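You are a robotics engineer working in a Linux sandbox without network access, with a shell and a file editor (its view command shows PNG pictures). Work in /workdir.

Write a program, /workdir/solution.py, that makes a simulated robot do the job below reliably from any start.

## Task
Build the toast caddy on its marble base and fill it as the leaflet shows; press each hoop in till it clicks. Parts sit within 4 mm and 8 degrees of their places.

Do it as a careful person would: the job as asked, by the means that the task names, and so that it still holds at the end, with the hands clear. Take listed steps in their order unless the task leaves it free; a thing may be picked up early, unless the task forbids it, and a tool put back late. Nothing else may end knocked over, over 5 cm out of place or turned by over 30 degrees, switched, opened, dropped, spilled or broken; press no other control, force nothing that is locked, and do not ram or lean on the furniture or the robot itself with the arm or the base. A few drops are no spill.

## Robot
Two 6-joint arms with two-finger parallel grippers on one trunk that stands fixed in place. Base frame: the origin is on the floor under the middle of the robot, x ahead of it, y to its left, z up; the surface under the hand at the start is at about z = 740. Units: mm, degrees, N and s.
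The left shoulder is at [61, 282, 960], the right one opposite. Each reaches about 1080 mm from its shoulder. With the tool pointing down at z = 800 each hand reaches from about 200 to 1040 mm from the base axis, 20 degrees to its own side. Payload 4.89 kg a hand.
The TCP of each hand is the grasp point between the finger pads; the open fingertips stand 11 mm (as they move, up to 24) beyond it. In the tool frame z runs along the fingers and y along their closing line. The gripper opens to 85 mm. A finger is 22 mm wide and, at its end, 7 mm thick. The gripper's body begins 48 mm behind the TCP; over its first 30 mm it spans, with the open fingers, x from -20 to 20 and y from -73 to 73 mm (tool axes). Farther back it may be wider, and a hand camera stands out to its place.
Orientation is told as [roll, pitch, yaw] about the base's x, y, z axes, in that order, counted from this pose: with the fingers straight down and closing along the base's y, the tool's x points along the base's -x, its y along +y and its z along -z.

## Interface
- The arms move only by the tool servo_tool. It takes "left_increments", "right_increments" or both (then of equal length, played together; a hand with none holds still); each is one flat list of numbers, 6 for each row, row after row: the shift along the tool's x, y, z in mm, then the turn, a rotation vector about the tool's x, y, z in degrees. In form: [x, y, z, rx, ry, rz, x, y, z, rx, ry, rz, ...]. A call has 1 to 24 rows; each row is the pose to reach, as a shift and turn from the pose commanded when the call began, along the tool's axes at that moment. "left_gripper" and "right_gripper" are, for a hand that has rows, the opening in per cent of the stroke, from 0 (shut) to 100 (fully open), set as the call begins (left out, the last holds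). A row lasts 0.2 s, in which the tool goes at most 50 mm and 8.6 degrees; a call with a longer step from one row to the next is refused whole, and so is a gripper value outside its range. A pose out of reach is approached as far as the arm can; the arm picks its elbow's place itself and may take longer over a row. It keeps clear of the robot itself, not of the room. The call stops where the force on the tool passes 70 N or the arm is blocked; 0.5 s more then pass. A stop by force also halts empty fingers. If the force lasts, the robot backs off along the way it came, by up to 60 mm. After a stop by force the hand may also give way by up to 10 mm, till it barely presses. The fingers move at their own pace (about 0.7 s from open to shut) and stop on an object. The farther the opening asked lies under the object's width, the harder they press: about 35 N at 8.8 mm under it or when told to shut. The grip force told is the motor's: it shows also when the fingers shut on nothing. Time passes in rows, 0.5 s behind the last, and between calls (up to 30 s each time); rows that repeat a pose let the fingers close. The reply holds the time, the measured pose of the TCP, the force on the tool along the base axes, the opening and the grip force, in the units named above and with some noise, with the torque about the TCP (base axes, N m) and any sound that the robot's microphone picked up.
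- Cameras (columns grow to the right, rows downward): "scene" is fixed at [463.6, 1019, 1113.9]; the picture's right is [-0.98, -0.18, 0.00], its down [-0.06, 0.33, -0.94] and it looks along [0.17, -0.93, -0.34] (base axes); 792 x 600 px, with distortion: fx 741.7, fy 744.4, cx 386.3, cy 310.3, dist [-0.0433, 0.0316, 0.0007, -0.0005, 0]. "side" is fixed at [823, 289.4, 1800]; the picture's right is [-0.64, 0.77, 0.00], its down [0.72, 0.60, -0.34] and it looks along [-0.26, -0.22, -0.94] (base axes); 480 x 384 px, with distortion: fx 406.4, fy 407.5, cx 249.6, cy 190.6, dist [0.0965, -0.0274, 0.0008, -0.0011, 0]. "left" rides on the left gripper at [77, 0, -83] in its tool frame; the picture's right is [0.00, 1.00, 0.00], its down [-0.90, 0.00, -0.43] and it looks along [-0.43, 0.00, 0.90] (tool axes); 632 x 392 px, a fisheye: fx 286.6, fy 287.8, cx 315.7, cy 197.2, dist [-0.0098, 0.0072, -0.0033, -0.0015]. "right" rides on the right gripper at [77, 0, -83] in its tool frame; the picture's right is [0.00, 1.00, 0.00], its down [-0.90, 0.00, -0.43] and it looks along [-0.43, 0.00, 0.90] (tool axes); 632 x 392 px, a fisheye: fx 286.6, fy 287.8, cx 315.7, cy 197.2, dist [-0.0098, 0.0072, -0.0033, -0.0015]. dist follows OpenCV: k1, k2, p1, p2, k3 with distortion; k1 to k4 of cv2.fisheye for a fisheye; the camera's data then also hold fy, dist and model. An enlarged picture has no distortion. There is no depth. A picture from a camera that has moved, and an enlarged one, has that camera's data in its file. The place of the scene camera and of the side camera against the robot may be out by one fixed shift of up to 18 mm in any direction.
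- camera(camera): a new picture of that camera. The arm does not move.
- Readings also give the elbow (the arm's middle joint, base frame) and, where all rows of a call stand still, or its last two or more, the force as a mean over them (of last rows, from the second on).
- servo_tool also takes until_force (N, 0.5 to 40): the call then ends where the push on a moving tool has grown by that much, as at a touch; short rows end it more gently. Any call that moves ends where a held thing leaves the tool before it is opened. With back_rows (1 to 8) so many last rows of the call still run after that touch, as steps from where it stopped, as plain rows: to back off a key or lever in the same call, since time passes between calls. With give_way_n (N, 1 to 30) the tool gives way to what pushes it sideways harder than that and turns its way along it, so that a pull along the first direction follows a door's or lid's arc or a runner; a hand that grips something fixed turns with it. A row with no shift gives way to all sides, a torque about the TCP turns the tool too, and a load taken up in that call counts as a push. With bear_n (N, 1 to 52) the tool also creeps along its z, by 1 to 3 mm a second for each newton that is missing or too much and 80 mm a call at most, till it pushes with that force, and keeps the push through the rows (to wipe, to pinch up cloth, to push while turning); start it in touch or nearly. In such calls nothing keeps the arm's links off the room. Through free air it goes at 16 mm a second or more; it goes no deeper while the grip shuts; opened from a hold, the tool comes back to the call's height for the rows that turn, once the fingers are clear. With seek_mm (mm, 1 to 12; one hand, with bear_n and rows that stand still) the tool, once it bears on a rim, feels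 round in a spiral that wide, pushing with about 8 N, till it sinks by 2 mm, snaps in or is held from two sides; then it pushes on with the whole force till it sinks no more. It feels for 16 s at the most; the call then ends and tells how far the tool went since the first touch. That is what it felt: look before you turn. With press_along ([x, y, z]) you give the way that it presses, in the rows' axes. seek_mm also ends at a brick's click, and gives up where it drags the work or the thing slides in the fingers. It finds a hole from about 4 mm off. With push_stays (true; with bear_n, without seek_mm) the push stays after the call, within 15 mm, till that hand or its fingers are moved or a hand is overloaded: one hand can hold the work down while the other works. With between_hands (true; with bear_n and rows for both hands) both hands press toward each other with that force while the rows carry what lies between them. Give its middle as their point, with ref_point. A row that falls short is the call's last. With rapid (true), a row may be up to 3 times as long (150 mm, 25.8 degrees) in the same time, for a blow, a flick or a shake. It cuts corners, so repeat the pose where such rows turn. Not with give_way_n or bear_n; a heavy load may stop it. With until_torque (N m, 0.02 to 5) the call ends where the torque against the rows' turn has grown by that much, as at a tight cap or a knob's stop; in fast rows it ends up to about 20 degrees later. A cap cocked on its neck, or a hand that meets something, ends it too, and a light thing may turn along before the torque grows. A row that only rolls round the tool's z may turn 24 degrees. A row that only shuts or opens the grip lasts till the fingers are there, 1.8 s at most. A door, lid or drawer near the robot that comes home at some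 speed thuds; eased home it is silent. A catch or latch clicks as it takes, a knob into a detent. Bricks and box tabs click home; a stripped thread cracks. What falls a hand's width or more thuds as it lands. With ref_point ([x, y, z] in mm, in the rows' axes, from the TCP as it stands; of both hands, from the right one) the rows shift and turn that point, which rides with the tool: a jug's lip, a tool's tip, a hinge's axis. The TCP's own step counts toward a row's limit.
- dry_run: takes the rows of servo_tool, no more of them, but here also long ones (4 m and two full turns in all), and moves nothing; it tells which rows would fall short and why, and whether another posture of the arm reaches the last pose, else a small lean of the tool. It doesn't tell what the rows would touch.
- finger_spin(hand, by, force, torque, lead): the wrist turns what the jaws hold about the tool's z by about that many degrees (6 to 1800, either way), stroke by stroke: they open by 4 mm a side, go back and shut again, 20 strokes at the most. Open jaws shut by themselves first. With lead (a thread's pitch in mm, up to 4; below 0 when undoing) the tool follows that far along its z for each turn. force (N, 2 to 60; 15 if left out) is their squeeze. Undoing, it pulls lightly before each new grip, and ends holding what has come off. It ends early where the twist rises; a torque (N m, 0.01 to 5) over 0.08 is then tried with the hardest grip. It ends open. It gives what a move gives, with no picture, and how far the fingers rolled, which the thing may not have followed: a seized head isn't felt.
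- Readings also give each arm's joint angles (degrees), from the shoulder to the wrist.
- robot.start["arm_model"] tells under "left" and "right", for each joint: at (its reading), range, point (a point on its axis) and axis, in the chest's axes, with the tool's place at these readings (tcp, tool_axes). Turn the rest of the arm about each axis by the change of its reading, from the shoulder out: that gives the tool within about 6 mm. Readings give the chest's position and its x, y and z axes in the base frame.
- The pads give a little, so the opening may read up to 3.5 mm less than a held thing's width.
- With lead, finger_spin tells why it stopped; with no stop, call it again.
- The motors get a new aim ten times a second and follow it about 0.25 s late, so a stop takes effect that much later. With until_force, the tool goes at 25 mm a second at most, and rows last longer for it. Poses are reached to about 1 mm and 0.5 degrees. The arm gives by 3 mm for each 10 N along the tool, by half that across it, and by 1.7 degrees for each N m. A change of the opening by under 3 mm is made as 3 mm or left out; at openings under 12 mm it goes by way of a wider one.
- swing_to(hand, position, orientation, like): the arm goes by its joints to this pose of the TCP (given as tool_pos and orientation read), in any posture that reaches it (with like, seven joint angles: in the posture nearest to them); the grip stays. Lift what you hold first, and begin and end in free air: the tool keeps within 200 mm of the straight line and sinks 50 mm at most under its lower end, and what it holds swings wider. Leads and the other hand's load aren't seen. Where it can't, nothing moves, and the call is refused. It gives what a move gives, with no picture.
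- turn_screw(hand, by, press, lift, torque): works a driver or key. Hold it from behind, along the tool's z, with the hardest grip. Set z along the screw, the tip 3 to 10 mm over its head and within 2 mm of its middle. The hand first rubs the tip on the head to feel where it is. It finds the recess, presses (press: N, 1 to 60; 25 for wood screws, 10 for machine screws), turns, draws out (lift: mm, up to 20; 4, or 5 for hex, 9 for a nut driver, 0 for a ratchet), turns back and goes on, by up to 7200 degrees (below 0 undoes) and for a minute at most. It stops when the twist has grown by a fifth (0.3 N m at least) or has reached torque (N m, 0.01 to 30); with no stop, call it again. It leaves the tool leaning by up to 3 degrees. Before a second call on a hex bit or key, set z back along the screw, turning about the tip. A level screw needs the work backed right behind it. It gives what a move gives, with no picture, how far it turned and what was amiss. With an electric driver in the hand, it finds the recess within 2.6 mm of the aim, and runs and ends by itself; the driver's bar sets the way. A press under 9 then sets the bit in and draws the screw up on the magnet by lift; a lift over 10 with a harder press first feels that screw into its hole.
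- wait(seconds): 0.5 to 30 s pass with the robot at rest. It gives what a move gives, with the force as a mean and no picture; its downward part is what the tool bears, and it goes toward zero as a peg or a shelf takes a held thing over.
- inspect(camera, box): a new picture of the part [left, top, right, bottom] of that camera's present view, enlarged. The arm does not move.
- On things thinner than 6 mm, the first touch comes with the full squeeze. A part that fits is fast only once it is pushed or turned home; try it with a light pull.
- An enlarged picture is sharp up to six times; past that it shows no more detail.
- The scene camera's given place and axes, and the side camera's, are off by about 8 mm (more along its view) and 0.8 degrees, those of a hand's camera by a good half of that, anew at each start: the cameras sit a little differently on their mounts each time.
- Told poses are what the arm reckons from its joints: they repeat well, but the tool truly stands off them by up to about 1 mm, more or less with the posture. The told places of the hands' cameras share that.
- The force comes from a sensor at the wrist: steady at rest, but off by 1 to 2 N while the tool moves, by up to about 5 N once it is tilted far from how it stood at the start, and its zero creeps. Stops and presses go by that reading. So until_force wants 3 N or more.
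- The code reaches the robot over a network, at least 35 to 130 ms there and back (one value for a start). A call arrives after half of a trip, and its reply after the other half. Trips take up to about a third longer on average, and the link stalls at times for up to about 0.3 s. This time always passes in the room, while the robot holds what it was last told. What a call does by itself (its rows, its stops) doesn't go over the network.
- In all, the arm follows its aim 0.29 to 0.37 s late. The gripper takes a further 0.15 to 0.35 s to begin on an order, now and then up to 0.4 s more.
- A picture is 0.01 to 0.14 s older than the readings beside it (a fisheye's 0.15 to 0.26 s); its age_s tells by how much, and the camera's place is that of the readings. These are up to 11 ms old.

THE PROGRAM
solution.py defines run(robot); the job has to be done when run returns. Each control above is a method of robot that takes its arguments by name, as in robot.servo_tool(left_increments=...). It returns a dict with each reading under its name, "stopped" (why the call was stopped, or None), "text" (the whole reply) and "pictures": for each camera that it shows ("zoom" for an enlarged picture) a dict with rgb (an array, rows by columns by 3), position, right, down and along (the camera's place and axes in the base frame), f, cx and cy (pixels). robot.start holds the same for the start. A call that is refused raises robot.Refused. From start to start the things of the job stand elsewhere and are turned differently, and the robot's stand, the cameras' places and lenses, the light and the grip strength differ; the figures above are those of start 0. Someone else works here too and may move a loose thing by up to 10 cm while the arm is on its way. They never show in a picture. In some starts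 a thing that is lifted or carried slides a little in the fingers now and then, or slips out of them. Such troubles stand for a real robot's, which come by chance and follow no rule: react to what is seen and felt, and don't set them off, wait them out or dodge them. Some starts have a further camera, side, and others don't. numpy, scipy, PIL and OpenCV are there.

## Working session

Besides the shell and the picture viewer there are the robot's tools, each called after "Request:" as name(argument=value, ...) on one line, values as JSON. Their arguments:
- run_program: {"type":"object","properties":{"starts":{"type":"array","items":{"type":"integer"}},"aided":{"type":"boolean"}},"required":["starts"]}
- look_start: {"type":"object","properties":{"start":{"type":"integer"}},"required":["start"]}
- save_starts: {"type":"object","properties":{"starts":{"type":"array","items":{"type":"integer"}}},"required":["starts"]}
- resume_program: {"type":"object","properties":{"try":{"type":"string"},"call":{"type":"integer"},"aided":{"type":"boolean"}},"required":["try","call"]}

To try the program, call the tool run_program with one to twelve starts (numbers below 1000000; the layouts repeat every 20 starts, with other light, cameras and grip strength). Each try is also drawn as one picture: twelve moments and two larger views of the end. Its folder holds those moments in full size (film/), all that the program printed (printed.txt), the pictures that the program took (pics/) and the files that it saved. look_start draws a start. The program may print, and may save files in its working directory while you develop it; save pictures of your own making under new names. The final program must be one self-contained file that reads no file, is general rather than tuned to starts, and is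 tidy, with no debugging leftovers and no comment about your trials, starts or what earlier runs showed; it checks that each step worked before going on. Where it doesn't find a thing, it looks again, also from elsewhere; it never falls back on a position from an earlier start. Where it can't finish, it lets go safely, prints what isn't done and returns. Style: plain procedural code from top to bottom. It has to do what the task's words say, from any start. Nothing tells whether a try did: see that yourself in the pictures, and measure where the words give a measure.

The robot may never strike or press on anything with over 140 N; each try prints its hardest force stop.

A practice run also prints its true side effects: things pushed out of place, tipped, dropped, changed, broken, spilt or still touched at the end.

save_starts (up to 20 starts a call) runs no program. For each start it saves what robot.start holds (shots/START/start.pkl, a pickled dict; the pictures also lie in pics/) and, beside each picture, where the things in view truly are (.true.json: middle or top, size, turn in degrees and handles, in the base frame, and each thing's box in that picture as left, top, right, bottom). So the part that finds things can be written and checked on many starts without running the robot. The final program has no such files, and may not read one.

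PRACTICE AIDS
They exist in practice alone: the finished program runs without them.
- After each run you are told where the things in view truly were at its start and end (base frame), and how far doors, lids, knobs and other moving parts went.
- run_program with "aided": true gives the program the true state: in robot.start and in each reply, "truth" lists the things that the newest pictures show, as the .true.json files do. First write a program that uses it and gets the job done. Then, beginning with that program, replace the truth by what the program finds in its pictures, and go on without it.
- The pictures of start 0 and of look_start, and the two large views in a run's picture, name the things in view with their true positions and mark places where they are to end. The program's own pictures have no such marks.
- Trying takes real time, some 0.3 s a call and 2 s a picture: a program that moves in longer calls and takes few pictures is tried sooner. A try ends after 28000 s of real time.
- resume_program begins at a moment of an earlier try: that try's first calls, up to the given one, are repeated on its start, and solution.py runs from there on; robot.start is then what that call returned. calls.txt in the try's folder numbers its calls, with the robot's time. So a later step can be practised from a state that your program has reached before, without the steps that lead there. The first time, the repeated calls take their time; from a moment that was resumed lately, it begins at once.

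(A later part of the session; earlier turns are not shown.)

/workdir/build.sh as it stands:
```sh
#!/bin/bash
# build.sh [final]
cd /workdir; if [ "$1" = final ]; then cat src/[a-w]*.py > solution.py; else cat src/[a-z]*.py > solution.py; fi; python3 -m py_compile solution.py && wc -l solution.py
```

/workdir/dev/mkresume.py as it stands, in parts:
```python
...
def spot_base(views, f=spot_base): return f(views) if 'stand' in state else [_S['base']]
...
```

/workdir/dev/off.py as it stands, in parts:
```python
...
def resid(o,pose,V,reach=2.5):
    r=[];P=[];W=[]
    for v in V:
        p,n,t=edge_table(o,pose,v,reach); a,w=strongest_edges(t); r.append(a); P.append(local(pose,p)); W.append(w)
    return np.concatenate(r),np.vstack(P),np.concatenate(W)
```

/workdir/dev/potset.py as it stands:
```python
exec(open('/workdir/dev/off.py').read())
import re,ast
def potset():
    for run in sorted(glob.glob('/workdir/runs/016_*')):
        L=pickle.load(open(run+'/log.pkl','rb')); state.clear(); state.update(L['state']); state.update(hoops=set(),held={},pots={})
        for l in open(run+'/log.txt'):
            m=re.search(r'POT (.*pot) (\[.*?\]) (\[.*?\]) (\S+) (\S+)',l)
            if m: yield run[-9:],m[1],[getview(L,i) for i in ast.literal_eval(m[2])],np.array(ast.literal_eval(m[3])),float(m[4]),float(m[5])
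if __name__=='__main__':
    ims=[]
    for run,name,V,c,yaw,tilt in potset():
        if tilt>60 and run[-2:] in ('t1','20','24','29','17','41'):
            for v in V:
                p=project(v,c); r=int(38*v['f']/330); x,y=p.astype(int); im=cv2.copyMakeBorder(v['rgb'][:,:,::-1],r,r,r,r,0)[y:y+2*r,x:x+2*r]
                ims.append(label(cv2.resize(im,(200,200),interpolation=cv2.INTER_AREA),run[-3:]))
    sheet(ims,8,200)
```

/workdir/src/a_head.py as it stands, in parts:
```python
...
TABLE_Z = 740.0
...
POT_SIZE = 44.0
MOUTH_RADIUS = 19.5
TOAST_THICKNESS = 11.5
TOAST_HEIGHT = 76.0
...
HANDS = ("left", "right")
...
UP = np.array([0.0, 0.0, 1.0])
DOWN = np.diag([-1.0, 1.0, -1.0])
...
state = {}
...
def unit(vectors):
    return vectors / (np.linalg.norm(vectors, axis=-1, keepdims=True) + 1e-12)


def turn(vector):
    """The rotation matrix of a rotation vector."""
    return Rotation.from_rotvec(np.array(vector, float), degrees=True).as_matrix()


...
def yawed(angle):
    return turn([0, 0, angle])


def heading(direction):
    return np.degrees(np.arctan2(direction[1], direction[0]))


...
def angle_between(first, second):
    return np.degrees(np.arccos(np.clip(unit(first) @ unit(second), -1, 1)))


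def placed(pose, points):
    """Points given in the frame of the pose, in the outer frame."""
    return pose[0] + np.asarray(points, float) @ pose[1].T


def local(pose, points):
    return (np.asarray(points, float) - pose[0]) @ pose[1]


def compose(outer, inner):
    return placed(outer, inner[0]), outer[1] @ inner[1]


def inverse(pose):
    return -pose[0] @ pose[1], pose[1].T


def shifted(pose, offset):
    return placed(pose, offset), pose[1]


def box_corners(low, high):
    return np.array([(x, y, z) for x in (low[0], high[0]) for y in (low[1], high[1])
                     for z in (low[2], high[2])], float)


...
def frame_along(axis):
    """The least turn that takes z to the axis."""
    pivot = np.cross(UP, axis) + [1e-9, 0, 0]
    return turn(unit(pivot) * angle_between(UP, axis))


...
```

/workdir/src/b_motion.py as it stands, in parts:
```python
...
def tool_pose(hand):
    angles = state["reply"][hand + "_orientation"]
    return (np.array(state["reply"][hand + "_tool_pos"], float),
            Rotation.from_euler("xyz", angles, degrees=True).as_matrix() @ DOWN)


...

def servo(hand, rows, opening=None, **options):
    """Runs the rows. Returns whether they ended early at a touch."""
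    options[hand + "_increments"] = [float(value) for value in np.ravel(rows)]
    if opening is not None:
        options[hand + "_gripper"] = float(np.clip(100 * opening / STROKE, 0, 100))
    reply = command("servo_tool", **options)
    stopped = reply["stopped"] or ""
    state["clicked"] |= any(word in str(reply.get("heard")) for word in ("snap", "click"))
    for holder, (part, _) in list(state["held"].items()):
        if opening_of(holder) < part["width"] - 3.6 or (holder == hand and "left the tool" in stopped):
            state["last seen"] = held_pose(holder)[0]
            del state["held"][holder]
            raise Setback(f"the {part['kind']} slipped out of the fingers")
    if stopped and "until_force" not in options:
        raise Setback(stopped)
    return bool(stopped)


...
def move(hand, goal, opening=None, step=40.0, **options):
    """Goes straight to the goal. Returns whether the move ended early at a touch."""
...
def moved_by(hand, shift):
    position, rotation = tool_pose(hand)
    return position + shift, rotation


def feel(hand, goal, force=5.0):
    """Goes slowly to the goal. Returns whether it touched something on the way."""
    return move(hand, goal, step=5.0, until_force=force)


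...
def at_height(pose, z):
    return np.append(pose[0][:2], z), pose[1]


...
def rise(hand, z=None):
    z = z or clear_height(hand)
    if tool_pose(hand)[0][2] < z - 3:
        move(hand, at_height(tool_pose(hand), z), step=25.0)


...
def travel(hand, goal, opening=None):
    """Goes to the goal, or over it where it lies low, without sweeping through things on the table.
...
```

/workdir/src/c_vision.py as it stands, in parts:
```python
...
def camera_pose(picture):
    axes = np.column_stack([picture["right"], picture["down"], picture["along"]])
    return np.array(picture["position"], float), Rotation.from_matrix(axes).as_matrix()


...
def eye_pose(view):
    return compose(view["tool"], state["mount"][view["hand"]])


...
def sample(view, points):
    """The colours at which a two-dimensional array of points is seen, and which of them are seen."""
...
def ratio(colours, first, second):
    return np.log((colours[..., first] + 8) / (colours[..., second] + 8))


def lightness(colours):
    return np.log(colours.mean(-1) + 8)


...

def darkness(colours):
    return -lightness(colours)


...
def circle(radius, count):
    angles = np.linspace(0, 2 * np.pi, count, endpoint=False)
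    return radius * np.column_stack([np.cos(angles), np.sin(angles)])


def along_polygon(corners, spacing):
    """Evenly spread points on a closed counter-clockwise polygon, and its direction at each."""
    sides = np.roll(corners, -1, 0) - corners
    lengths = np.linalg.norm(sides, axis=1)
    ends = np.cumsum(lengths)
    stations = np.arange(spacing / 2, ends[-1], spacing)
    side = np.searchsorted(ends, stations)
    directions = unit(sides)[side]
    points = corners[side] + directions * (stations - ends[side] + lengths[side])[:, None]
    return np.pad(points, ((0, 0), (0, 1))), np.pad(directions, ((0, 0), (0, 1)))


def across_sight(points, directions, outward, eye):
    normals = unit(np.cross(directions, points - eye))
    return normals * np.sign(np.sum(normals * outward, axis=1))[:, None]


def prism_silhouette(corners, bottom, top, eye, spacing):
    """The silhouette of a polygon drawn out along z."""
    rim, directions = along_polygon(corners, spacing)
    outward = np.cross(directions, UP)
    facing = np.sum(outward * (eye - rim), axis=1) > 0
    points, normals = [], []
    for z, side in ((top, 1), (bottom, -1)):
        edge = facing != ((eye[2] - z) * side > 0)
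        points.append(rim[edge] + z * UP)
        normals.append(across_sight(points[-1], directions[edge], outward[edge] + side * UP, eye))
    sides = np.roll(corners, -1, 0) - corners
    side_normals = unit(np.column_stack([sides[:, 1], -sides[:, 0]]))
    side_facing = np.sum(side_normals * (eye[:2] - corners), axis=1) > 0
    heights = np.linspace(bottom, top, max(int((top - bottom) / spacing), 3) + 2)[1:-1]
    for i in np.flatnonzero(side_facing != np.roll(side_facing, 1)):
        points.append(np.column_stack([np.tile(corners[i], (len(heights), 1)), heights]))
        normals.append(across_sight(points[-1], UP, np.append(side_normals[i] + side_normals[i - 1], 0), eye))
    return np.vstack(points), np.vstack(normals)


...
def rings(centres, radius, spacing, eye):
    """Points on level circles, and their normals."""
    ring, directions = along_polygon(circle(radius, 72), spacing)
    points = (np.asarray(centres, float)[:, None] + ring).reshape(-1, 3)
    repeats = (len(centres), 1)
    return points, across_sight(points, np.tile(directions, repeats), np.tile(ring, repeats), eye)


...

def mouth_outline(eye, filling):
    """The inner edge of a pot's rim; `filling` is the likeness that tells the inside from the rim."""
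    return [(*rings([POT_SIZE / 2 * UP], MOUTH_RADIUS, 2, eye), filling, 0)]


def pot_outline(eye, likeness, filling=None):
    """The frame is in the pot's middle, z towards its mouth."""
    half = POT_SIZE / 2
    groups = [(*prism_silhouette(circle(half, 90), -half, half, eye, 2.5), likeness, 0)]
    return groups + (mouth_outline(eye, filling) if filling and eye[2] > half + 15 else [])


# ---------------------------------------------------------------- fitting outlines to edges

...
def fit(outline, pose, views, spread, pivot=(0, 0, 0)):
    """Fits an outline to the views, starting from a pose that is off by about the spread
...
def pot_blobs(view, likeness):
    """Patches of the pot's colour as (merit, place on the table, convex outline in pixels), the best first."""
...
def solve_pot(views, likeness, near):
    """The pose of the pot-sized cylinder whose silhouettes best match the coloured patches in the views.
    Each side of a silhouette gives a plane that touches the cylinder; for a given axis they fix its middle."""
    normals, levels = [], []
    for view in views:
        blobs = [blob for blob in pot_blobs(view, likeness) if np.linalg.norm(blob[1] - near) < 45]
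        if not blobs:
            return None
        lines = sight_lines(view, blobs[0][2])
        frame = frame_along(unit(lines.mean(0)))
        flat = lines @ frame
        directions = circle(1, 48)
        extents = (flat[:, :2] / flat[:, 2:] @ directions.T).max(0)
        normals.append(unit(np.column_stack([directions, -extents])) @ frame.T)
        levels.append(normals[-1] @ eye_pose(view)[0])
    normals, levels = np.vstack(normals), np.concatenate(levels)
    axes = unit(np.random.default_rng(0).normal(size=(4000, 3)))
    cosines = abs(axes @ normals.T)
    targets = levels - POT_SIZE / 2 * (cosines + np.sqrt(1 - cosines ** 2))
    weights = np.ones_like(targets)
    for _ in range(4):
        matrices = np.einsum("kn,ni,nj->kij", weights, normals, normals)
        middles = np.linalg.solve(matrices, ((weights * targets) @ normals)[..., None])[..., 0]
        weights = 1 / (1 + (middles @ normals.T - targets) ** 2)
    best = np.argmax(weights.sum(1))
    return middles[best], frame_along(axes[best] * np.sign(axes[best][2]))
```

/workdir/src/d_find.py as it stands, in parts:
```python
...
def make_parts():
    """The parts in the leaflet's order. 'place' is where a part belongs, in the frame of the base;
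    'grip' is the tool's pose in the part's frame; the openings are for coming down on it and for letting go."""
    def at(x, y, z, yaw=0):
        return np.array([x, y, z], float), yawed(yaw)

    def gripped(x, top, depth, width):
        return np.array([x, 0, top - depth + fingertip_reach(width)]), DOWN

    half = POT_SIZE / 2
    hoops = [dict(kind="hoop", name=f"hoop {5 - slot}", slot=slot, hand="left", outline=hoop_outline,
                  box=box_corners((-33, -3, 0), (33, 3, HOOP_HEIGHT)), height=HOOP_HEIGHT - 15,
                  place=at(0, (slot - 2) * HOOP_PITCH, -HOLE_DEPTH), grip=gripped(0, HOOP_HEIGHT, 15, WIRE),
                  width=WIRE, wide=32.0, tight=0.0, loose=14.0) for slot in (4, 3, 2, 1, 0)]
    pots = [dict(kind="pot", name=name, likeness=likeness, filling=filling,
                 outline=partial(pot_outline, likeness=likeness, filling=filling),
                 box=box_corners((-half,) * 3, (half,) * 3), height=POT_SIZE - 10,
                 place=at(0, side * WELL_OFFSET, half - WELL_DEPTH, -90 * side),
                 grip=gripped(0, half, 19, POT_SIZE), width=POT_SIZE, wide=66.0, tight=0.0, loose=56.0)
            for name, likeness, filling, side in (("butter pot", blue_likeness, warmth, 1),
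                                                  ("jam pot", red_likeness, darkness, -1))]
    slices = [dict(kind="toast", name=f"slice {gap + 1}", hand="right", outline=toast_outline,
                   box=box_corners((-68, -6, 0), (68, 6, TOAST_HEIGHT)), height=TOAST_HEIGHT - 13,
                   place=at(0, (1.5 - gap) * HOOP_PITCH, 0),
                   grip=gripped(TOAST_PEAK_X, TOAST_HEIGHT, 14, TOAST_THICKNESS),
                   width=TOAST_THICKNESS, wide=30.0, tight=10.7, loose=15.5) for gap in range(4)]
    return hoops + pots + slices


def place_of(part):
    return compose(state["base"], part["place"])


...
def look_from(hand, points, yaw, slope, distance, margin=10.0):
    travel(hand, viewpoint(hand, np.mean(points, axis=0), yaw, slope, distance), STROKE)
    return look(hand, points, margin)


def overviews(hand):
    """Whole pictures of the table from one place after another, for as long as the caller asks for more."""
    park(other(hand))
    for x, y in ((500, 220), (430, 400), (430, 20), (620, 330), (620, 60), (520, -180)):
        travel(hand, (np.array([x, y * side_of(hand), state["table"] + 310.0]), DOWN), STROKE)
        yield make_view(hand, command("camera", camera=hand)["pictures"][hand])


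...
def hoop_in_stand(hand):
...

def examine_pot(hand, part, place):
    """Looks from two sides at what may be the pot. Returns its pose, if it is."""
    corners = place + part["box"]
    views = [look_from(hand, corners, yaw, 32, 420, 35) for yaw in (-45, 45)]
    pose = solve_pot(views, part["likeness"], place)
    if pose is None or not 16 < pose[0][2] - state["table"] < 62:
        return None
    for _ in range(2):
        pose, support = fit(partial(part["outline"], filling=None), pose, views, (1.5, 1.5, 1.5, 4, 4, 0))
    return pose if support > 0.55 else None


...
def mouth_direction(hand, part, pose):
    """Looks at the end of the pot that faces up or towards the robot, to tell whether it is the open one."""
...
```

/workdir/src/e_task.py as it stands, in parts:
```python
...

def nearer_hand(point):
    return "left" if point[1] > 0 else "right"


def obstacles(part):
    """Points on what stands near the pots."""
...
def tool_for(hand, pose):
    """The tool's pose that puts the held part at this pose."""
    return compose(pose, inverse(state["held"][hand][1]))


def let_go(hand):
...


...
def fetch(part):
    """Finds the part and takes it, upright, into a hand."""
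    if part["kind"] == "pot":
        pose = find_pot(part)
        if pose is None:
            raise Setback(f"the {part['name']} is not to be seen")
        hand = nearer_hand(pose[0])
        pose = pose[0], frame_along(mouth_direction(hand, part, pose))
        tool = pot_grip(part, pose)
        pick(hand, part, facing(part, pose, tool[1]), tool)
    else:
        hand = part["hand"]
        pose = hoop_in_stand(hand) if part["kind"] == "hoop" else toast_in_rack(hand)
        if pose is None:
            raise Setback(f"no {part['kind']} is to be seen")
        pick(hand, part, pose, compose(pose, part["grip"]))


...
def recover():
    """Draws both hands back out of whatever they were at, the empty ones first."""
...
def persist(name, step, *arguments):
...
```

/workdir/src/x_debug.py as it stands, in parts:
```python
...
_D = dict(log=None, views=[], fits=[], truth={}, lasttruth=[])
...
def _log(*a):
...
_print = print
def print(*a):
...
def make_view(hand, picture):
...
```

View /workdir/v/a.png

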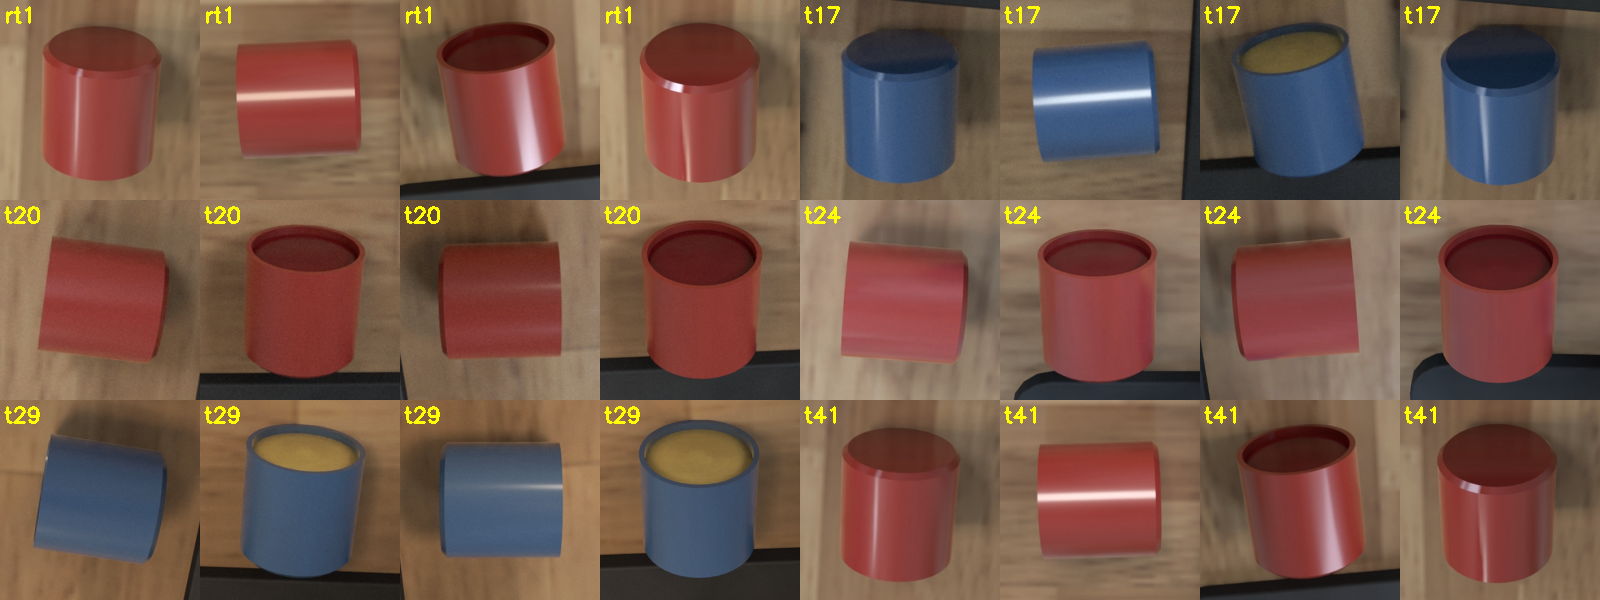

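```bash
cd /workdir && python3 - <<'EOF'
import re
p='src/c_vision.py'; s=open(p).read()
old=s[s.index('def along_polygon'):s.index('def across_sight')]
new='''def along_polygon(corners, spacing):
    """Evenly spread points on a closed polygon, and its direction at each."""
    corners = np.pad(corners, ((0, 0), (0, 3 - corners.shape[1])))
    sides = np.roll(corners, -1, 0) - corners
    lengths = np.linalg.norm(sides, axis=1)
    ends = np.cumsum(lengths)
    stations = np.arange(spacing / 2, ends[-1], spacing)
    side = np.searchsorted(ends, stations)
    directions = unit(sides)[side]
    return corners[side] + directions * (stations - ends[side] + lengths[side])[:, None], directions


'''
s=s.replace(old,new)
s=s.replace('"""The silhouette of a polygon drawn out along z."""','"""The silhouette of a counter-clockwise polygon drawn out along z."""')
old=s[s.index('def mouth_outline'):s.index('# ---------------------------------------------------------------- fitting outlines')]
new='''def pot_outline(eye, likeness, filling):
    """The frame is in the pot's middle, z towards its mouth; the bottom is chamfered.
    `filling` is the likeness that tells the inside from the rim."""
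    half = POT_SIZE / 2
    rims = np.vstack([np.column_stack([circle(radius, 60), np.full(60, z)])
                      for radius, z in ((half, half), (half, POT_CHAMFER - half), (half - POT_CHAMFER, -half))])
    rays = (rims - eye) @ frame_along(unit(-eye))
    hull = cv2.convexHull((1000 * rays[:, :2] / rays[:, 2:]).astype(np.float32), returnPoints=False)[:, 0]
    points, directions = along_polygon(rims[hull], 2.5)
    groups = [(points, across_sight(points, directions, points, eye), likeness, 0)]
    if eye[2] > half + 0.2 * np.linalg.norm(eye):
        groups.append((*rings([half * UP], MOUTH_RADIUS, 2, eye), filling, 0))
    return groups


'''
s=s.replace(old,new)
s=s.replace('''    best = np.argmax(weights.sum(1))
    return middles[best], frame_along(axes[best] * np.sign(axes[best][2]))''','''    merits, poses = weights.mean(1), []
    while len(poses) < 4 and merits.max() > 0.75 * weights.mean(1).max():
        best = np.argmax(merits)
        poses.append((middles[best], frame_along(axes[best])))
        merits[abs(axes @ axes[best]) > 0.88] = 0
    return poses''').replace('''        if not blobs:
            return None
        lines''','''        if not blobs:
            return []
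        lines''')
open(p,'w').write(s)
p='src/a_head.py'; s=open(p).read()
s=s.replace('MOUTH_RADIUS = 19.5\n','POT_CHAMFER = 2.0\nMOUTH_RADIUS = 19.5\n')
open(p,'w').write(s)
EOF
cat > dev/t_pot.py <<'EOF'
__name__='x'
exec(open('/workdir/dev/potset.py').read())
P={p['name']:p for p in make_parts()}
for run,name,V,c,yaw,tilt in potset():
    part=P[name.split(' ',1)[1]]; V=V[:3]; t0=time.time()
    out=[]
    for pose in solve_pot(V,part['likeness'],c):
        for flip in (0,180):
            q=pose[0],pose[1]@turn([flip,0,0])
            for _ in range(2): q,s=fit(part['outline'],q,V,(1.5,1.5,1.5,4,4,0))
            r,_,w=resid(part['outline'],q,V,1.0)
            out.append((s,np.mean(w*np.exp(-(r/.35)**2)),angle_between(q[1][:,2],UP),heading(q[1][:,2]),np.linalg.norm(q[0]-c)))
    out.sort(reverse=True)
    print(run[-4:],name[:4],'%4d %2d'%(yaw,tilt),'%.1fs'%(time.time()-t0),' | '.join('%.2f %.2f t%3d h%4d e%.1f'%o for o in out[:4]))
EOF
python3 dev/t_pot.py
```

```text
art1 red     2 90 0.5s 1.00 0.71 t 89 h -87 e0.8 | 1.00 0.72 t 89 h -87 e0.9 | 0.88 0.47 t 91 h  91 e1.3 | 0.70 0.39 t 84 h  92 e2.1
art1 blue    8  0 0.2s 1.00 0.68 t179 h -81 e2.0 | 1.00 0.64 t  0 h -22 e1.1
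rt17 red    32  0 0.2s 1.00 0.79 t179 h-162 e2.6 | 1.00 0.75 t  0 h 144 e0.7
rt17 blue    5 90 0.4s 0.92 0.57 t 90 h -84 e0.9 | 0.82 0.51 t 91 h  94 e1.8 | 0.64 0.40 t177 h  39 e2.3 | 0.52 0.28 t133 h  76 e6.6
rt20 red   -93 90 0.2s 0.98 0.66 t 90 h 176 e0.7 | 0.94 0.57 t 89 h  -3 e1.2
rt20 blue -144  0 0.2s 0.94 0.69 t  1 h-167 e0.6 | 0.90 0.68 t179 h  16 e2.4
rt21 red     2 90 0.6s 1.00 0.72 t 89 h -87 e1.0 | 0.99 0.70 t 89 h -87 e1.0 | 0.86 0.47 t 90 h  92 e1.2 | 0.85 0.49 t 91 h  92 e1.2
rt21 blue    8  0 0.2s 1.00 0.83 t179 h 175 e2.4 | 1.00 0.74 t  0 h 115 e0.6
rt24 red    91 90 0.2s 0.98 0.69 t 90 h-179 e2.1 | 0.91 0.66 t 89 h   0 e1.6
rt24 blue   83 22 0.2s 0.96 0.64 t 21 h 179 e1.7 | 0.93 0.69 t158 h   0 e2.6
rt29 red     3  0 0.2s 0.98 0.69 t  0 h-164 e0.3 | 0.97 0.75 t179 h   5 e1.9
rt29 blue  -95 90 0.3s 0.95 0.70 t 89 h  -4 e1.1 | 0.93 0.67 t 89 h 174 e0.1 | 0.51 0.34 t176 h-171 e2.7 | 0.33 0.20 t  3 h   6 e1.6
rt37 red    32  0 0.2s 0.99 0.70 t179 h 101 e2.7 | 0.98 0.64 t  0 h-134 e0.7
rt37 blue    5 90 0.6s 0.94 0.71 t 89 h -85 e0.7 | 0.94 0.70 t 89 h -85 e0.8 | 0.77 0.45 t 92 h  94 e0.8 | 0.66 0.38 t 80 h  95 e1.9
art4 red    91 90 0.2s 0.97 0.71 t 89 h-179 e1.0 | 0.94 0.69 t 90 h   0 e0.9
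art4 blue   83 22 0.2s 0.92 0.60 t 21 h 178 e0.7 | 0.88 0.65 t158 h  -1 e2.2
rt41 red     2 90 0.6s 1.00 0.65 t 89 h -88 e1.1 | 1.00 0.65 t 89 h -88 e1.1 | 0.86 0.42 t 91 h  91 e1.7 | 0.82 0.46 t 89 h  91 e0.9
rt41 blue    8  0 0.2s 1.00 0.90 t179 h 106 e3.5 | 1.00 0.83 t  0 h-102 e1.6
rt44 red    91 90 0.2s 0.99 0.70 t 89 h-179 e0.4 | 0.94 0.60 t 90 h   0 e0.6
rt44 blue   83 22 0.2s 0.96 0.71 t 21 h 178 e0.8 | 0.94 0.76 t158 h  -1 e2.4
```

```bash
cd /workdir && cat > dev/t_pot2.py <<'EOF'
__name__='x'
exec(open('/workdir/dev/potset.py').read())
P={p['name']:p for p in make_parts()}
def ends(part,q,V):
    o=[]
    for v in V:
        eye=local(q,eye_pose(v)[0]); el=np.degrees(np.arcsin(unit(eye-22*UP)[2]))
        if el<15: continue
        far=heading(-eye); d=np.array([yawed(far+a)[:,0] for a in np.linspace(-70,70,29)])
        pts=np.stack([22*UP+r*d for r in (20.6,18,16.5,15,8)])
        c,seen=sample(v,placed(q,pts))
        f=part['filling'](c)
        o.append('el%d like %.2f con %.2f %.2f %.2f %.2f rg %.2f'%(el,np.median(part['likeness'](c[0])),*np.median(f[1:]-f[0],axis=1),np.median(ratio(c[2],0,1)-ratio(c[0],0,1))))
    return o
for run,name,V,c,yaw,tilt in potset():
    part=P[name.split(' ',1)[1]]; out=[]
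    if tilt<60 and run[-2:] not in ('17','24','29'): continue
    for pose in solve_pot(V[:3],part['likeness'],c)[:1]:
        for flip in (0,180):
            q=pose[0],pose[1]@turn([flip,0,0])
            for _ in range(2): q,s=fit(part['outline'],q,V[:3],(1.5,1.5,1.5,4,4,0))
            out.append((s,q))
    for s,q in out:
        a=q[1][:,2]; true=(a[2]>0) if tilt<60 else angle_between(a,yawed(yaw-90)[:,0] if run[-2:] not in ('29',) else yawed(175)[:,0])<90 
        if run[-2:] in('t4','24','44') and tilt>60: true=a[0]<0
        print(run[-4:],name[:4],tilt,'MOUTH' if true else 'bott ','%.2f'%s,' | '.join(ends(part,q,V)[:2]))
EOF
python3 dev/t_pot2.py
```

```text
art1 red  90.0 bott  0.88 el23 like 0.44 con 0.00 0.01 0.05 0.06 rg 0.08 | el33 like 0.52 con 0.10 0.07 0.13 0.12 rg 0.19
art1 red  90.0 MOUTH 1.00 el24 like 0.74 con 0.42 0.43 0.44 0.34 rg 0.55
rt17 red  0.0 MOUTH 1.00 el59 like 1.00 con 1.13 0.70 0.48 0.41 rg 0.44 | el60 like 1.00 con 0.77 0.73 0.47 0.38 rg 0.60
rt17 red  0.0 bott  1.00 
rt17 blue 90.0 bott  0.64 
rt17 blue 90.0 MOUTH 0.40 el58 like 0.75 con -0.03 -0.02 -0.03 -0.06 rg -0.02 | el61 like -0.42 con -0.02 -0.04 -0.06 -0.92 rg -0.02
rt20 red  90.0 MOUTH 0.98 el24 like 0.86 con 0.31 0.32 0.34 0.26 rg 0.37 | el34 like 1.00 con 0.24 0.39 0.67 0.31 rg 0.40
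rt20 red  90.0 bott  0.94 
rt21 red  90.0 bott  0.86 el23 like 0.40 con 0.03 0.01 0.02 0.04 rg 0.07 | el33 like -0.06 con 0.38 0.40 0.38 0.38 rg 0.37
rt21 red  90.0 MOUTH 0.99 el24 like 0.57 con 0.45 0.47 0.50 0.35 rg 0.61
rt24 red  90.0 MOUTH 0.98 el24 like 0.83 con 0.28 0.29 0.31 0.29 rg 0.38 | el35 like 1.00 con 0.23 0.38 0.60 0.30 rg 0.38
rt24 red  90.0 bott  0.91 
rt24 blue 22.0 MOUTH 0.96 el54 like 0.85 con 0.67 1.08 1.08 1.09 rg 0.38 | el82 like 0.92 con 1.15 1.14 1.15 1.15 rg 0.42
rt24 blue 22.0 bott  0.93 
rt29 red  0.0 MOUTH 0.98 el60 like 1.00 con 0.91 0.67 0.46 0.38 rg 0.51 | el60 like 1.00 con 0.88 0.60 0.46 0.37 rg 0.35
rt29 red  0.0 bott  0.97 
rt29 blue 90.0 bott  0.95 
rt29 blue 90.0 MOUTH 0.93 el24 like 0.12 con -0.24 -0.26 -0.25 0.63 rg -0.18 | el35 like 0.42 con -0.01 0.15 0.75 0.87 rg 0.02
rt37 blue 90.0 MOUTH 0.94 el24 like 0.29 con -0.13 -0.11 -0.05 0.86 rg -0.10
rt37 blue 90.0 bott  0.77 el22 like 0.39 con -0.07 -0.08 -0.10 -0.18 rg -0.04 | el32 like 0.28 con -0.29 -0.32 -0.32 -0.36 rg -0.18
art4 red  90.0 MOUTH 0.97 el24 like 0.89 con 0.22 0.23 0.33 0.27 rg 0.44 | el35 like 1.00 con 0.13 0.48 0.46 0.19 rg 0.45
art4 red  90.0 bott  0.94 
rt41 red  90.0 bott  0.82 el24 like -0.10 con 0.35 0.34 0.33 0.38 rg 0.28 | el35 like -0.10 con 0.40 0.38 0.38 0.32 rg 0.40
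rt41 red  90.0 MOUTH 1.00 el24 like 0.44 con 0.46 0.48 0.53 0.36 rg 0.64
rt44 red  90.0 MOUTH 0.99 el24 like 0.82 con 0.33 0.27 0.28 0.29 rg 0.40 | el35 like 1.00 con 0.25 0.32 0.63 0.28 rg 0.41
rt44 red  90.0 bott  0.94 
```

```bash
cd /workdir && cat > dev/t_pot2.py <<'EOF'
__name__='x'
exec(open('/workdir/dev/potset.py').read())
P={p['name']:p for p in make_parts()}
def ends(part,q,V):
    o=[]
    f=(lambda c:ratio(c,1,2)) if 'butter' in part['name'] else (lambda c:ratio(c,0,1))
    for sign in (1,-1):
      for v in V:
        eye=local(q,eye_pose(v)[0]); el=np.degrees(np.arcsin(unit(eye-sign*22*UP)[2]))*sign
        if el<15: continue
        d=np.array([yawed(a)[:,0] for a in range(0,360,10)])
        c,seen=sample(v,placed(q,np.stack([sign*22*UP+r*d for r in range(8,19)])))
        d=np.array([yawed(heading(eye)+a)[:,0] for a in range(-60,61,10)])
        b,_=sample(v,placed(q,np.stack([z*UP+22*d for z in range(-16,17,4)])))
        o.append('%+d el%d %.2f (%.2f) L%.2f'%(sign,el,np.percentile(f(c),85)-np.percentile(f(b),75),np.percentile(f(c),85),np.percentile(lightness(c),15)-np.median(lightness(b))))
    return o
for run,name,V,c,yaw,tilt in potset():
    part=P[name.split(' ',1)[1]]; out=[]
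    for pose in solve_pot(V[:3],part['likeness'],c):
        for flip in (0,180):
            q=pose[0],pose[1]@turn([flip,0,0])
            for _ in range(2): q,s=fit(part['outline'],q,V[:3],(1.5,1.5,1.5,4,4,0))
            out.append((s,q))
    s,q=max(out,key=lambda o:o[0])
    print(run[-4:],name[:4],tilt,' | '.join(ends(part,q,V)))
EOF
python3 dev/t_pot2.py
```

```text
art1 red  90.0 +1 el24 0.48 (1.30) L-0.95 | -1 el24 -0.05 (0.75) L-0.36 | -1 el34 0.07 (0.84) L-0.47
art1 blue 0.0 -1 el60 0.75 (0.46) L0.81 | -1 el59 0.77 (0.47) L0.66 | -1 el59 0.72 (0.45) L0.87
rt17 red  0.0 +1 el59 0.10 (1.03) L0.30 | +1 el60 0.02 (0.99) L0.06 | +1 el59 0.14 (1.10) L0.04
rt17 blue 90.0 +1 el23 0.79 (0.53) L-0.49 | -1 el25 0.17 (-0.06) L-0.64 | -1 el35 0.08 (-0.15) L-0.80
rt20 red  90.0 +1 el24 0.30 (1.18) L-0.57 | +1 el34 0.25 (1.10) L-0.67
rt20 blue 0.0 +1 el59 0.48 (0.47) L0.50 | +1 el61 0.49 (0.48) L0.40 | +1 el60 0.38 (0.45) L0.70
rt21 red  90.0 +1 el24 0.43 (1.29) L-0.93 | -1 el24 -0.02 (0.77) L-0.45 | -1 el34 0.09 (0.85) L-0.62
rt21 blue 0.0 +1 el60 0.77 (0.50) L0.94 | +1 el60 0.77 (0.50) L0.71 | +1 el60 0.75 (0.50) L0.96
rt24 red  90.0 +1 el24 0.30 (1.15) L-0.63 | +1 el35 0.28 (1.10) L-0.76
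rt24 blue 22.0 +1 el54 0.60 (0.40) L0.93 | +1 el82 0.19 (0.40) L0.37 | +1 el54 0.47 (0.35) L0.95
rt29 red  0.0 +1 el60 0.51 (1.11) L-0.24 | +1 el60 0.31 (1.03) L-0.39 | +1 el60 0.63 (1.25) L-0.31
rt29 blue 90.0 -1 el24 0.78 (0.51) L-0.16 | -1 el34 0.76 (0.49) L-0.20
rt37 red  0.0 -1 el59 0.18 (1.28) L-0.37 | -1 el59 0.23 (1.31) L-0.39 | -1 el60 0.37 (1.36) L-0.04
rt37 blue 90.0 +1 el24 0.78 (0.58) L-0.77 | -1 el24 -0.04 (-0.21) L-0.35 | -1 el34 -0.08 (-0.25) L-0.40
art4 red  90.0 +1 el24 0.26 (1.29) L-0.57 | +1 el35 0.31 (1.29) L-0.74
art4 blue 22.0 +1 el55 0.51 (0.42) L1.05 | +1 el82 0.17 (0.43) L0.38 | +1 el53 0.55 (0.46) L0.99
rt41 red  90.0 +1 el24 0.45 (1.27) L-0.98 | -1 el23 -0.09 (0.71) L-0.42 | -1 el34 0.05 (0.85) L-0.55
rt41 blue 0.0 +1 el59 0.75 (0.45) L0.91 | +1 el60 0.75 (0.45) L0.74 | +1 el60 0.73 (0.44) L0.93
rt44 red  90.0 +1 el24 0.35 (1.19) L-0.63 | +1 el35 0.38 (1.13) L-0.78
rt44 blue 22.0 +1 el54 0.57 (0.40) L1.05 | +1 el82 0.16 (0.40) L0.37 | +1 el54 0.44 (0.38) L1.06
```

```bash
cd /workdir && python3 - <<'EOF'
p='src/c_vision.py'; s=open(p).read()
s=s.replace('''def darkness(colours):
    return -lightness(colours)
''','''def butter_tone(colours):
    return ratio(colours, 1, 2) - 0.2


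def jam_tone(colours):
    return ratio(colours, 0, 1) - 0.95
''')
s=s.replace('''    """The pose of the pot-sized cylinder whose silhouettes best match the coloured patches in the views.''','''    """The poses of a pot-sized cylinder whose silhouettes best match the coloured patches in the views.''')
open(p,'w').write(s)

p='src/d_find.py'; s=open(p).read()
s=s.replace('blue_likeness, warmth, 1','blue_likeness, butter_tone, 1').replace('red_likeness, darkness, -1','red_likeness, jam_tone, -1')
s=s[:s.index('def examine_pot')]+'''def views_round(hand, place, reach):
    """Pictures of a place from the left, the front and the right."""
    corners = place + box_corners((-reach, -reach, -20), (reach, reach, 25))
    return [look_from(hand, corners, yaw, 28, 330, 20) for yaw in (-85, 0, 85)]


def mouth_evidence(part, pose, views):
    """Above zero if the filling shows at the pot's z end, or fails to at the other one."""
    evidence = 0.0
    for view in views:
        eye = local(pose, eye_pose(view)[0])
        if abs(eye[2]) > POT_SIZE / 2 + 0.22 * np.linalg.norm(eye):
            end = np.sign(eye[2])
            face = [np.column_stack([circle(radius, 36), np.full(36, end * POT_SIZE / 2)]) for radius in range(8, 19)]
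            evidence += end * np.percentile(part["filling"](sample(view, placed(pose, face))[0]), 85)
    return evidence


def examine_pot(hand, part, place):
    """Looks from three sides at what may be the pot. Returns its pose, if it is."""
    views = views_round(hand, place, 37)
    best, best_support = None, 0.6
    for pose in solve_pot(views, part["likeness"], place):
        rising = pose[1][2, 2]
        if (rising if abs(rising) > 0.7 else mouth_evidence(part, pose, views)) < 0:
            pose = pose[0], pose[1] @ turn([180, 0, 0])
        for _ in range(2):
            pose, support = fit(part["outline"], pose, views, (1.5, 1.5, 1.5, 4, 4, 0))
        if support > best_support and 16 < pose[0][2] - state["table"] < 62:
            best, best_support = pose, support
    return best


def find_pot(part):
    refused = []
    for hand in HANDS:
        for overview in overviews(hand):
            for merit, place, _ in pot_blobs(overview, part["likeness"]):
                if merit > 0.2 and len(refused) < 8 and all(np.linalg.norm(place - spot) > 30 for spot in refused):
                    pose = examine_pot(nearer_hand(place), part, place)
                    if pose is not None:
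                        return pose
                    refused.append(place)
'''
open(p,'w').write(s)

p='src/e_task.py'; s=open(p).read()
s=s.replace('''def nearer_hand(point):
    return "left" if point[1] > 0 else "right"


''','')
s=s.replace('''        pose = pose[0], frame_along(mouth_direction(hand, part, pose))
''','')
open(p,'w').write(s)
p='src/b_motion.py'; s=open(p).read()
s=s.replace('''def servo(hand''','''def nearer_hand(point):
    return "left" if point[1] > 0 else "right"


def servo(hand''')
open(p,'w').write(s)
EOF
cat > dev/t_pot.py <<'EOF'
__name__='x'
exec(open('/workdir/dev/potset.py').read())
P={p['name']:p for p in make_parts()}
for run,name,V,c,yaw,tilt in potset():
    part=P[name.split(' ',1)[1]]; V=V[:3]
    views_round=lambda *a:V
    q=examine_pot('left',part,c)
    print(run[-4:],name[:4],'%4d %2d'%(yaw,tilt),'t%3d h%4d'%(angle_between(q[1][:,2],UP),heading(q[1][:,2])),(q[0]-c).round(1),'ev %.2f'%mouth_evidence(part,q,V),'sup %.2f'%fit(part['outline'],q,V,(1,1,1,1,1,0))[1])
EOF
python3 dev/t_pot.py
```

```text
art1 red     2 90 t 89 h -87 [-0.7 -0.3 -0.5] ev 0.56 sup 0.98
art1 blue    8  0 t  0 h-166 [ 0.6 -0.8 -0.4] ev 0.78 sup 0.98
rt17 red    32  0 t  0 h  43 [-0.  -0.5  0.4] ev 0.27 sup 0.96
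rt17 blue    5 90 t 90 h -84 [ 0.  -0.6  0.7] ev 0.58 sup 0.93
rt20 red   -93 90 t 90 h 176 [ 0.4  0.6 -0.1] ev 0.24 sup 0.97
rt20 blue -144  0 t  1 h-170 [-0.3  0.3  0.4] ev 0.80 sup 0.94
rt21 red     2 90 t 89 h -87 [ 0.8 -0.  -0.5] ev 0.53 sup 0.99
rt21 blue    8  0 t  0 h 131 [0.4 0.2 0.3] ev 0.90 sup 1.00
rt24 red    91 90 t 90 h-179 [ 1.4 -0.8  1.3] ev 0.20 sup 0.98
rt24 blue   83 22 t 21 h 179 [ 1.4 -0.8  0.5] ev 0.55 sup 0.96
rt29 red     3  0 t  0 h-143 [ 0.3 -0.1 -0. ] ev 0.53 sup 0.95
rt29 blue  -95 90 t 89 h 174 [-0.1  0.  -0. ] ev 0.31 sup 0.93
rt37 red    32  0 t  0 h -94 [0.2 0.4 0.7] ev 1.09 sup 0.96
rt37 blue    5 90 t 89 h -85 [0.3 0.4 0.6] ev 0.79 sup 0.93
art4 red    91 90 t 89 h-179 [ 0.5 -0.2  0.7] ev 0.35 sup 0.98
art4 blue   83 22 t 21 h 179 [0.4 0.6 0.2] ev 0.72 sup 0.92
rt41 red     2 90 t 90 h -88 [-0.9 -0.   0.6] ev 0.56 sup 0.97
rt41 blue    8  0 t  0 h -92 [-0.9 -0.4  1.2] ev 0.74 sup 1.00
rt44 red    91 90 t 89 h-179 [0.3 0.3 0.2] ev 0.23 sup 0.97
rt44 blue   83 22 t 21 h 178 [0.1 0.7 0.2] ev 0.58 sup 0.96
```

```bash
cd /workdir && cat > src/y_tmp.py <<'EOF'
def run(robot):
    _D.update(log=open('log.txt', 'w'), views=[], fits=[], n=0, ends=[])
    try:
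        state.clear()
        state.update(robot=robot, reply=dict(robot.start), table=TABLE_Z, base=None, held={}, hoops=set(), pots={},
                     clicked=False, lens={hand: robot.start["pictures"][hand] for hand in HANDS},
                     balance={hand: np.ones(3, np.float32) for hand in HANDS})
        state["mount"] = {hand: compose(inverse(tool_pose(hand)), camera_pose(state["lens"][hand])) for hand in HANDS}
        state["base"] = spot_base([make_view(hand, state["lens"][hand]) for hand in HANDS])[0]
        for hand in ("right", "left"):
            persist("camera", calibrate_camera, hand)
        parts = make_parts(); b = state["base"][0][:2]
        rnd = np.random.default_rng(int(abs(b[0] * 10)))
        if min(np.linalg.norm(b - q) for q in ((654, -17), (645, -5))) < 4:
            part = parts[5]
            for i in range(8):
                try:
                    fetch(part); hand = next(iter(state["held"]))
                    home = moved_by(hand, -32 * UP)
                    travel(hand, at_height((state["base"][0], DOWN), 950))
                    travel(hand, shifted(home, (0, 0, -40)))
                    feel(hand, home)
                    let_go(hand); rise(hand)
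                except Setback as s:
                    print(i, s); recover()
                    next(overviews("left")); _log('DROP', [(t['name'], t['centre'], t['yaw'], t['tilt']) for t in _D['lasttruth'] if 'pot' in t['name']])
            return
        n = int(rnd.integers(1, 3))
        for part in parts[:n]: persist(part["name"], install, part)
        seen = []
        for part in parts[n:5]:
            try:
                fetch(part); mode = rnd.random()
                if mode < 0.4:
                    move("left", moved_by("left", np.array([rnd.normal() * 2, rnd.normal() * 4, rnd.uniform(0, 60)])))
                    state["held"].clear(); servo("left", [[0, 0, -25 * k, 0, 0, 0] for k in (1, 2, 3)], 9)
                else:
                    rise("left"); here = tool_pose("left"); goal = tool_for("left", place_of(part)); d = (goal[0] - here[0]) * [1, 1, 0]
                    move("left", moved_by("left", d * rnd.uniform(0, .9)))
                    state["held"].clear(); v = rnd.uniform(0, 35) * unit(d) @ here[1]
                    servo("left", [np.append(v * k, np.zeros(3)) for k in (1, 2, 3, 4)], 9)
                state["reply"].update(robot.wait(seconds=1.5))
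                hoop_in_stand("left")
                ids = []
                for k, o in zip(range(3), overviews("left")):
                    ids.append(o['id'])
                    if k == 0: T = [t for t in _D['lasttruth'] if 'hoop' in t['name']]
                    else: T += [t for t in _D['lasttruth'] if 'hoop' in t['name'] and all(np.linalg.norm(np.subtract(t['centre'], u['centre'])) > 2 for u in T)]
                loose = [t for t in T if (t['tilt'] > 10 or abs(t['centre'][2] - 781) > 4) and all(np.linalg.norm(np.subtract(t['centre'], c)) > 3 for c in seen)]
                for t in loose:
                    seen.append(t['centre']); place = np.array([*t['centre'][:2], 755.]) + rnd.normal(size=3) * [8, 8, 0]
                    V = views_round(nearer_hand(place), place, 55)
                    _log('HOOP', ids, [v['id'] for v in V], sorted(state['hoops']), t['centre'], t['yaw'], t['tilt'])
                if not loose: _log('NOLOOSE', [(t['centre'], t['tilt']) for t in T])
            except Setback as s:
                print(s); recover()
    except Exception:
        _log(traceback.format_exc()); _print(traceback.format_exc()[-900:])
    finally:
        pickle.dump(dict(views=_D['views'], fits=_D['fits'], ends=_D['ends'], state={k: v for k, v in state.items() if k in ('mount', 'balance', 'table', 'base', 'stand', 'rack', 'lens')}), open('log.pkl', 'wb'))
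EOF
./build.sh
```

```text
1482 solution.py
```

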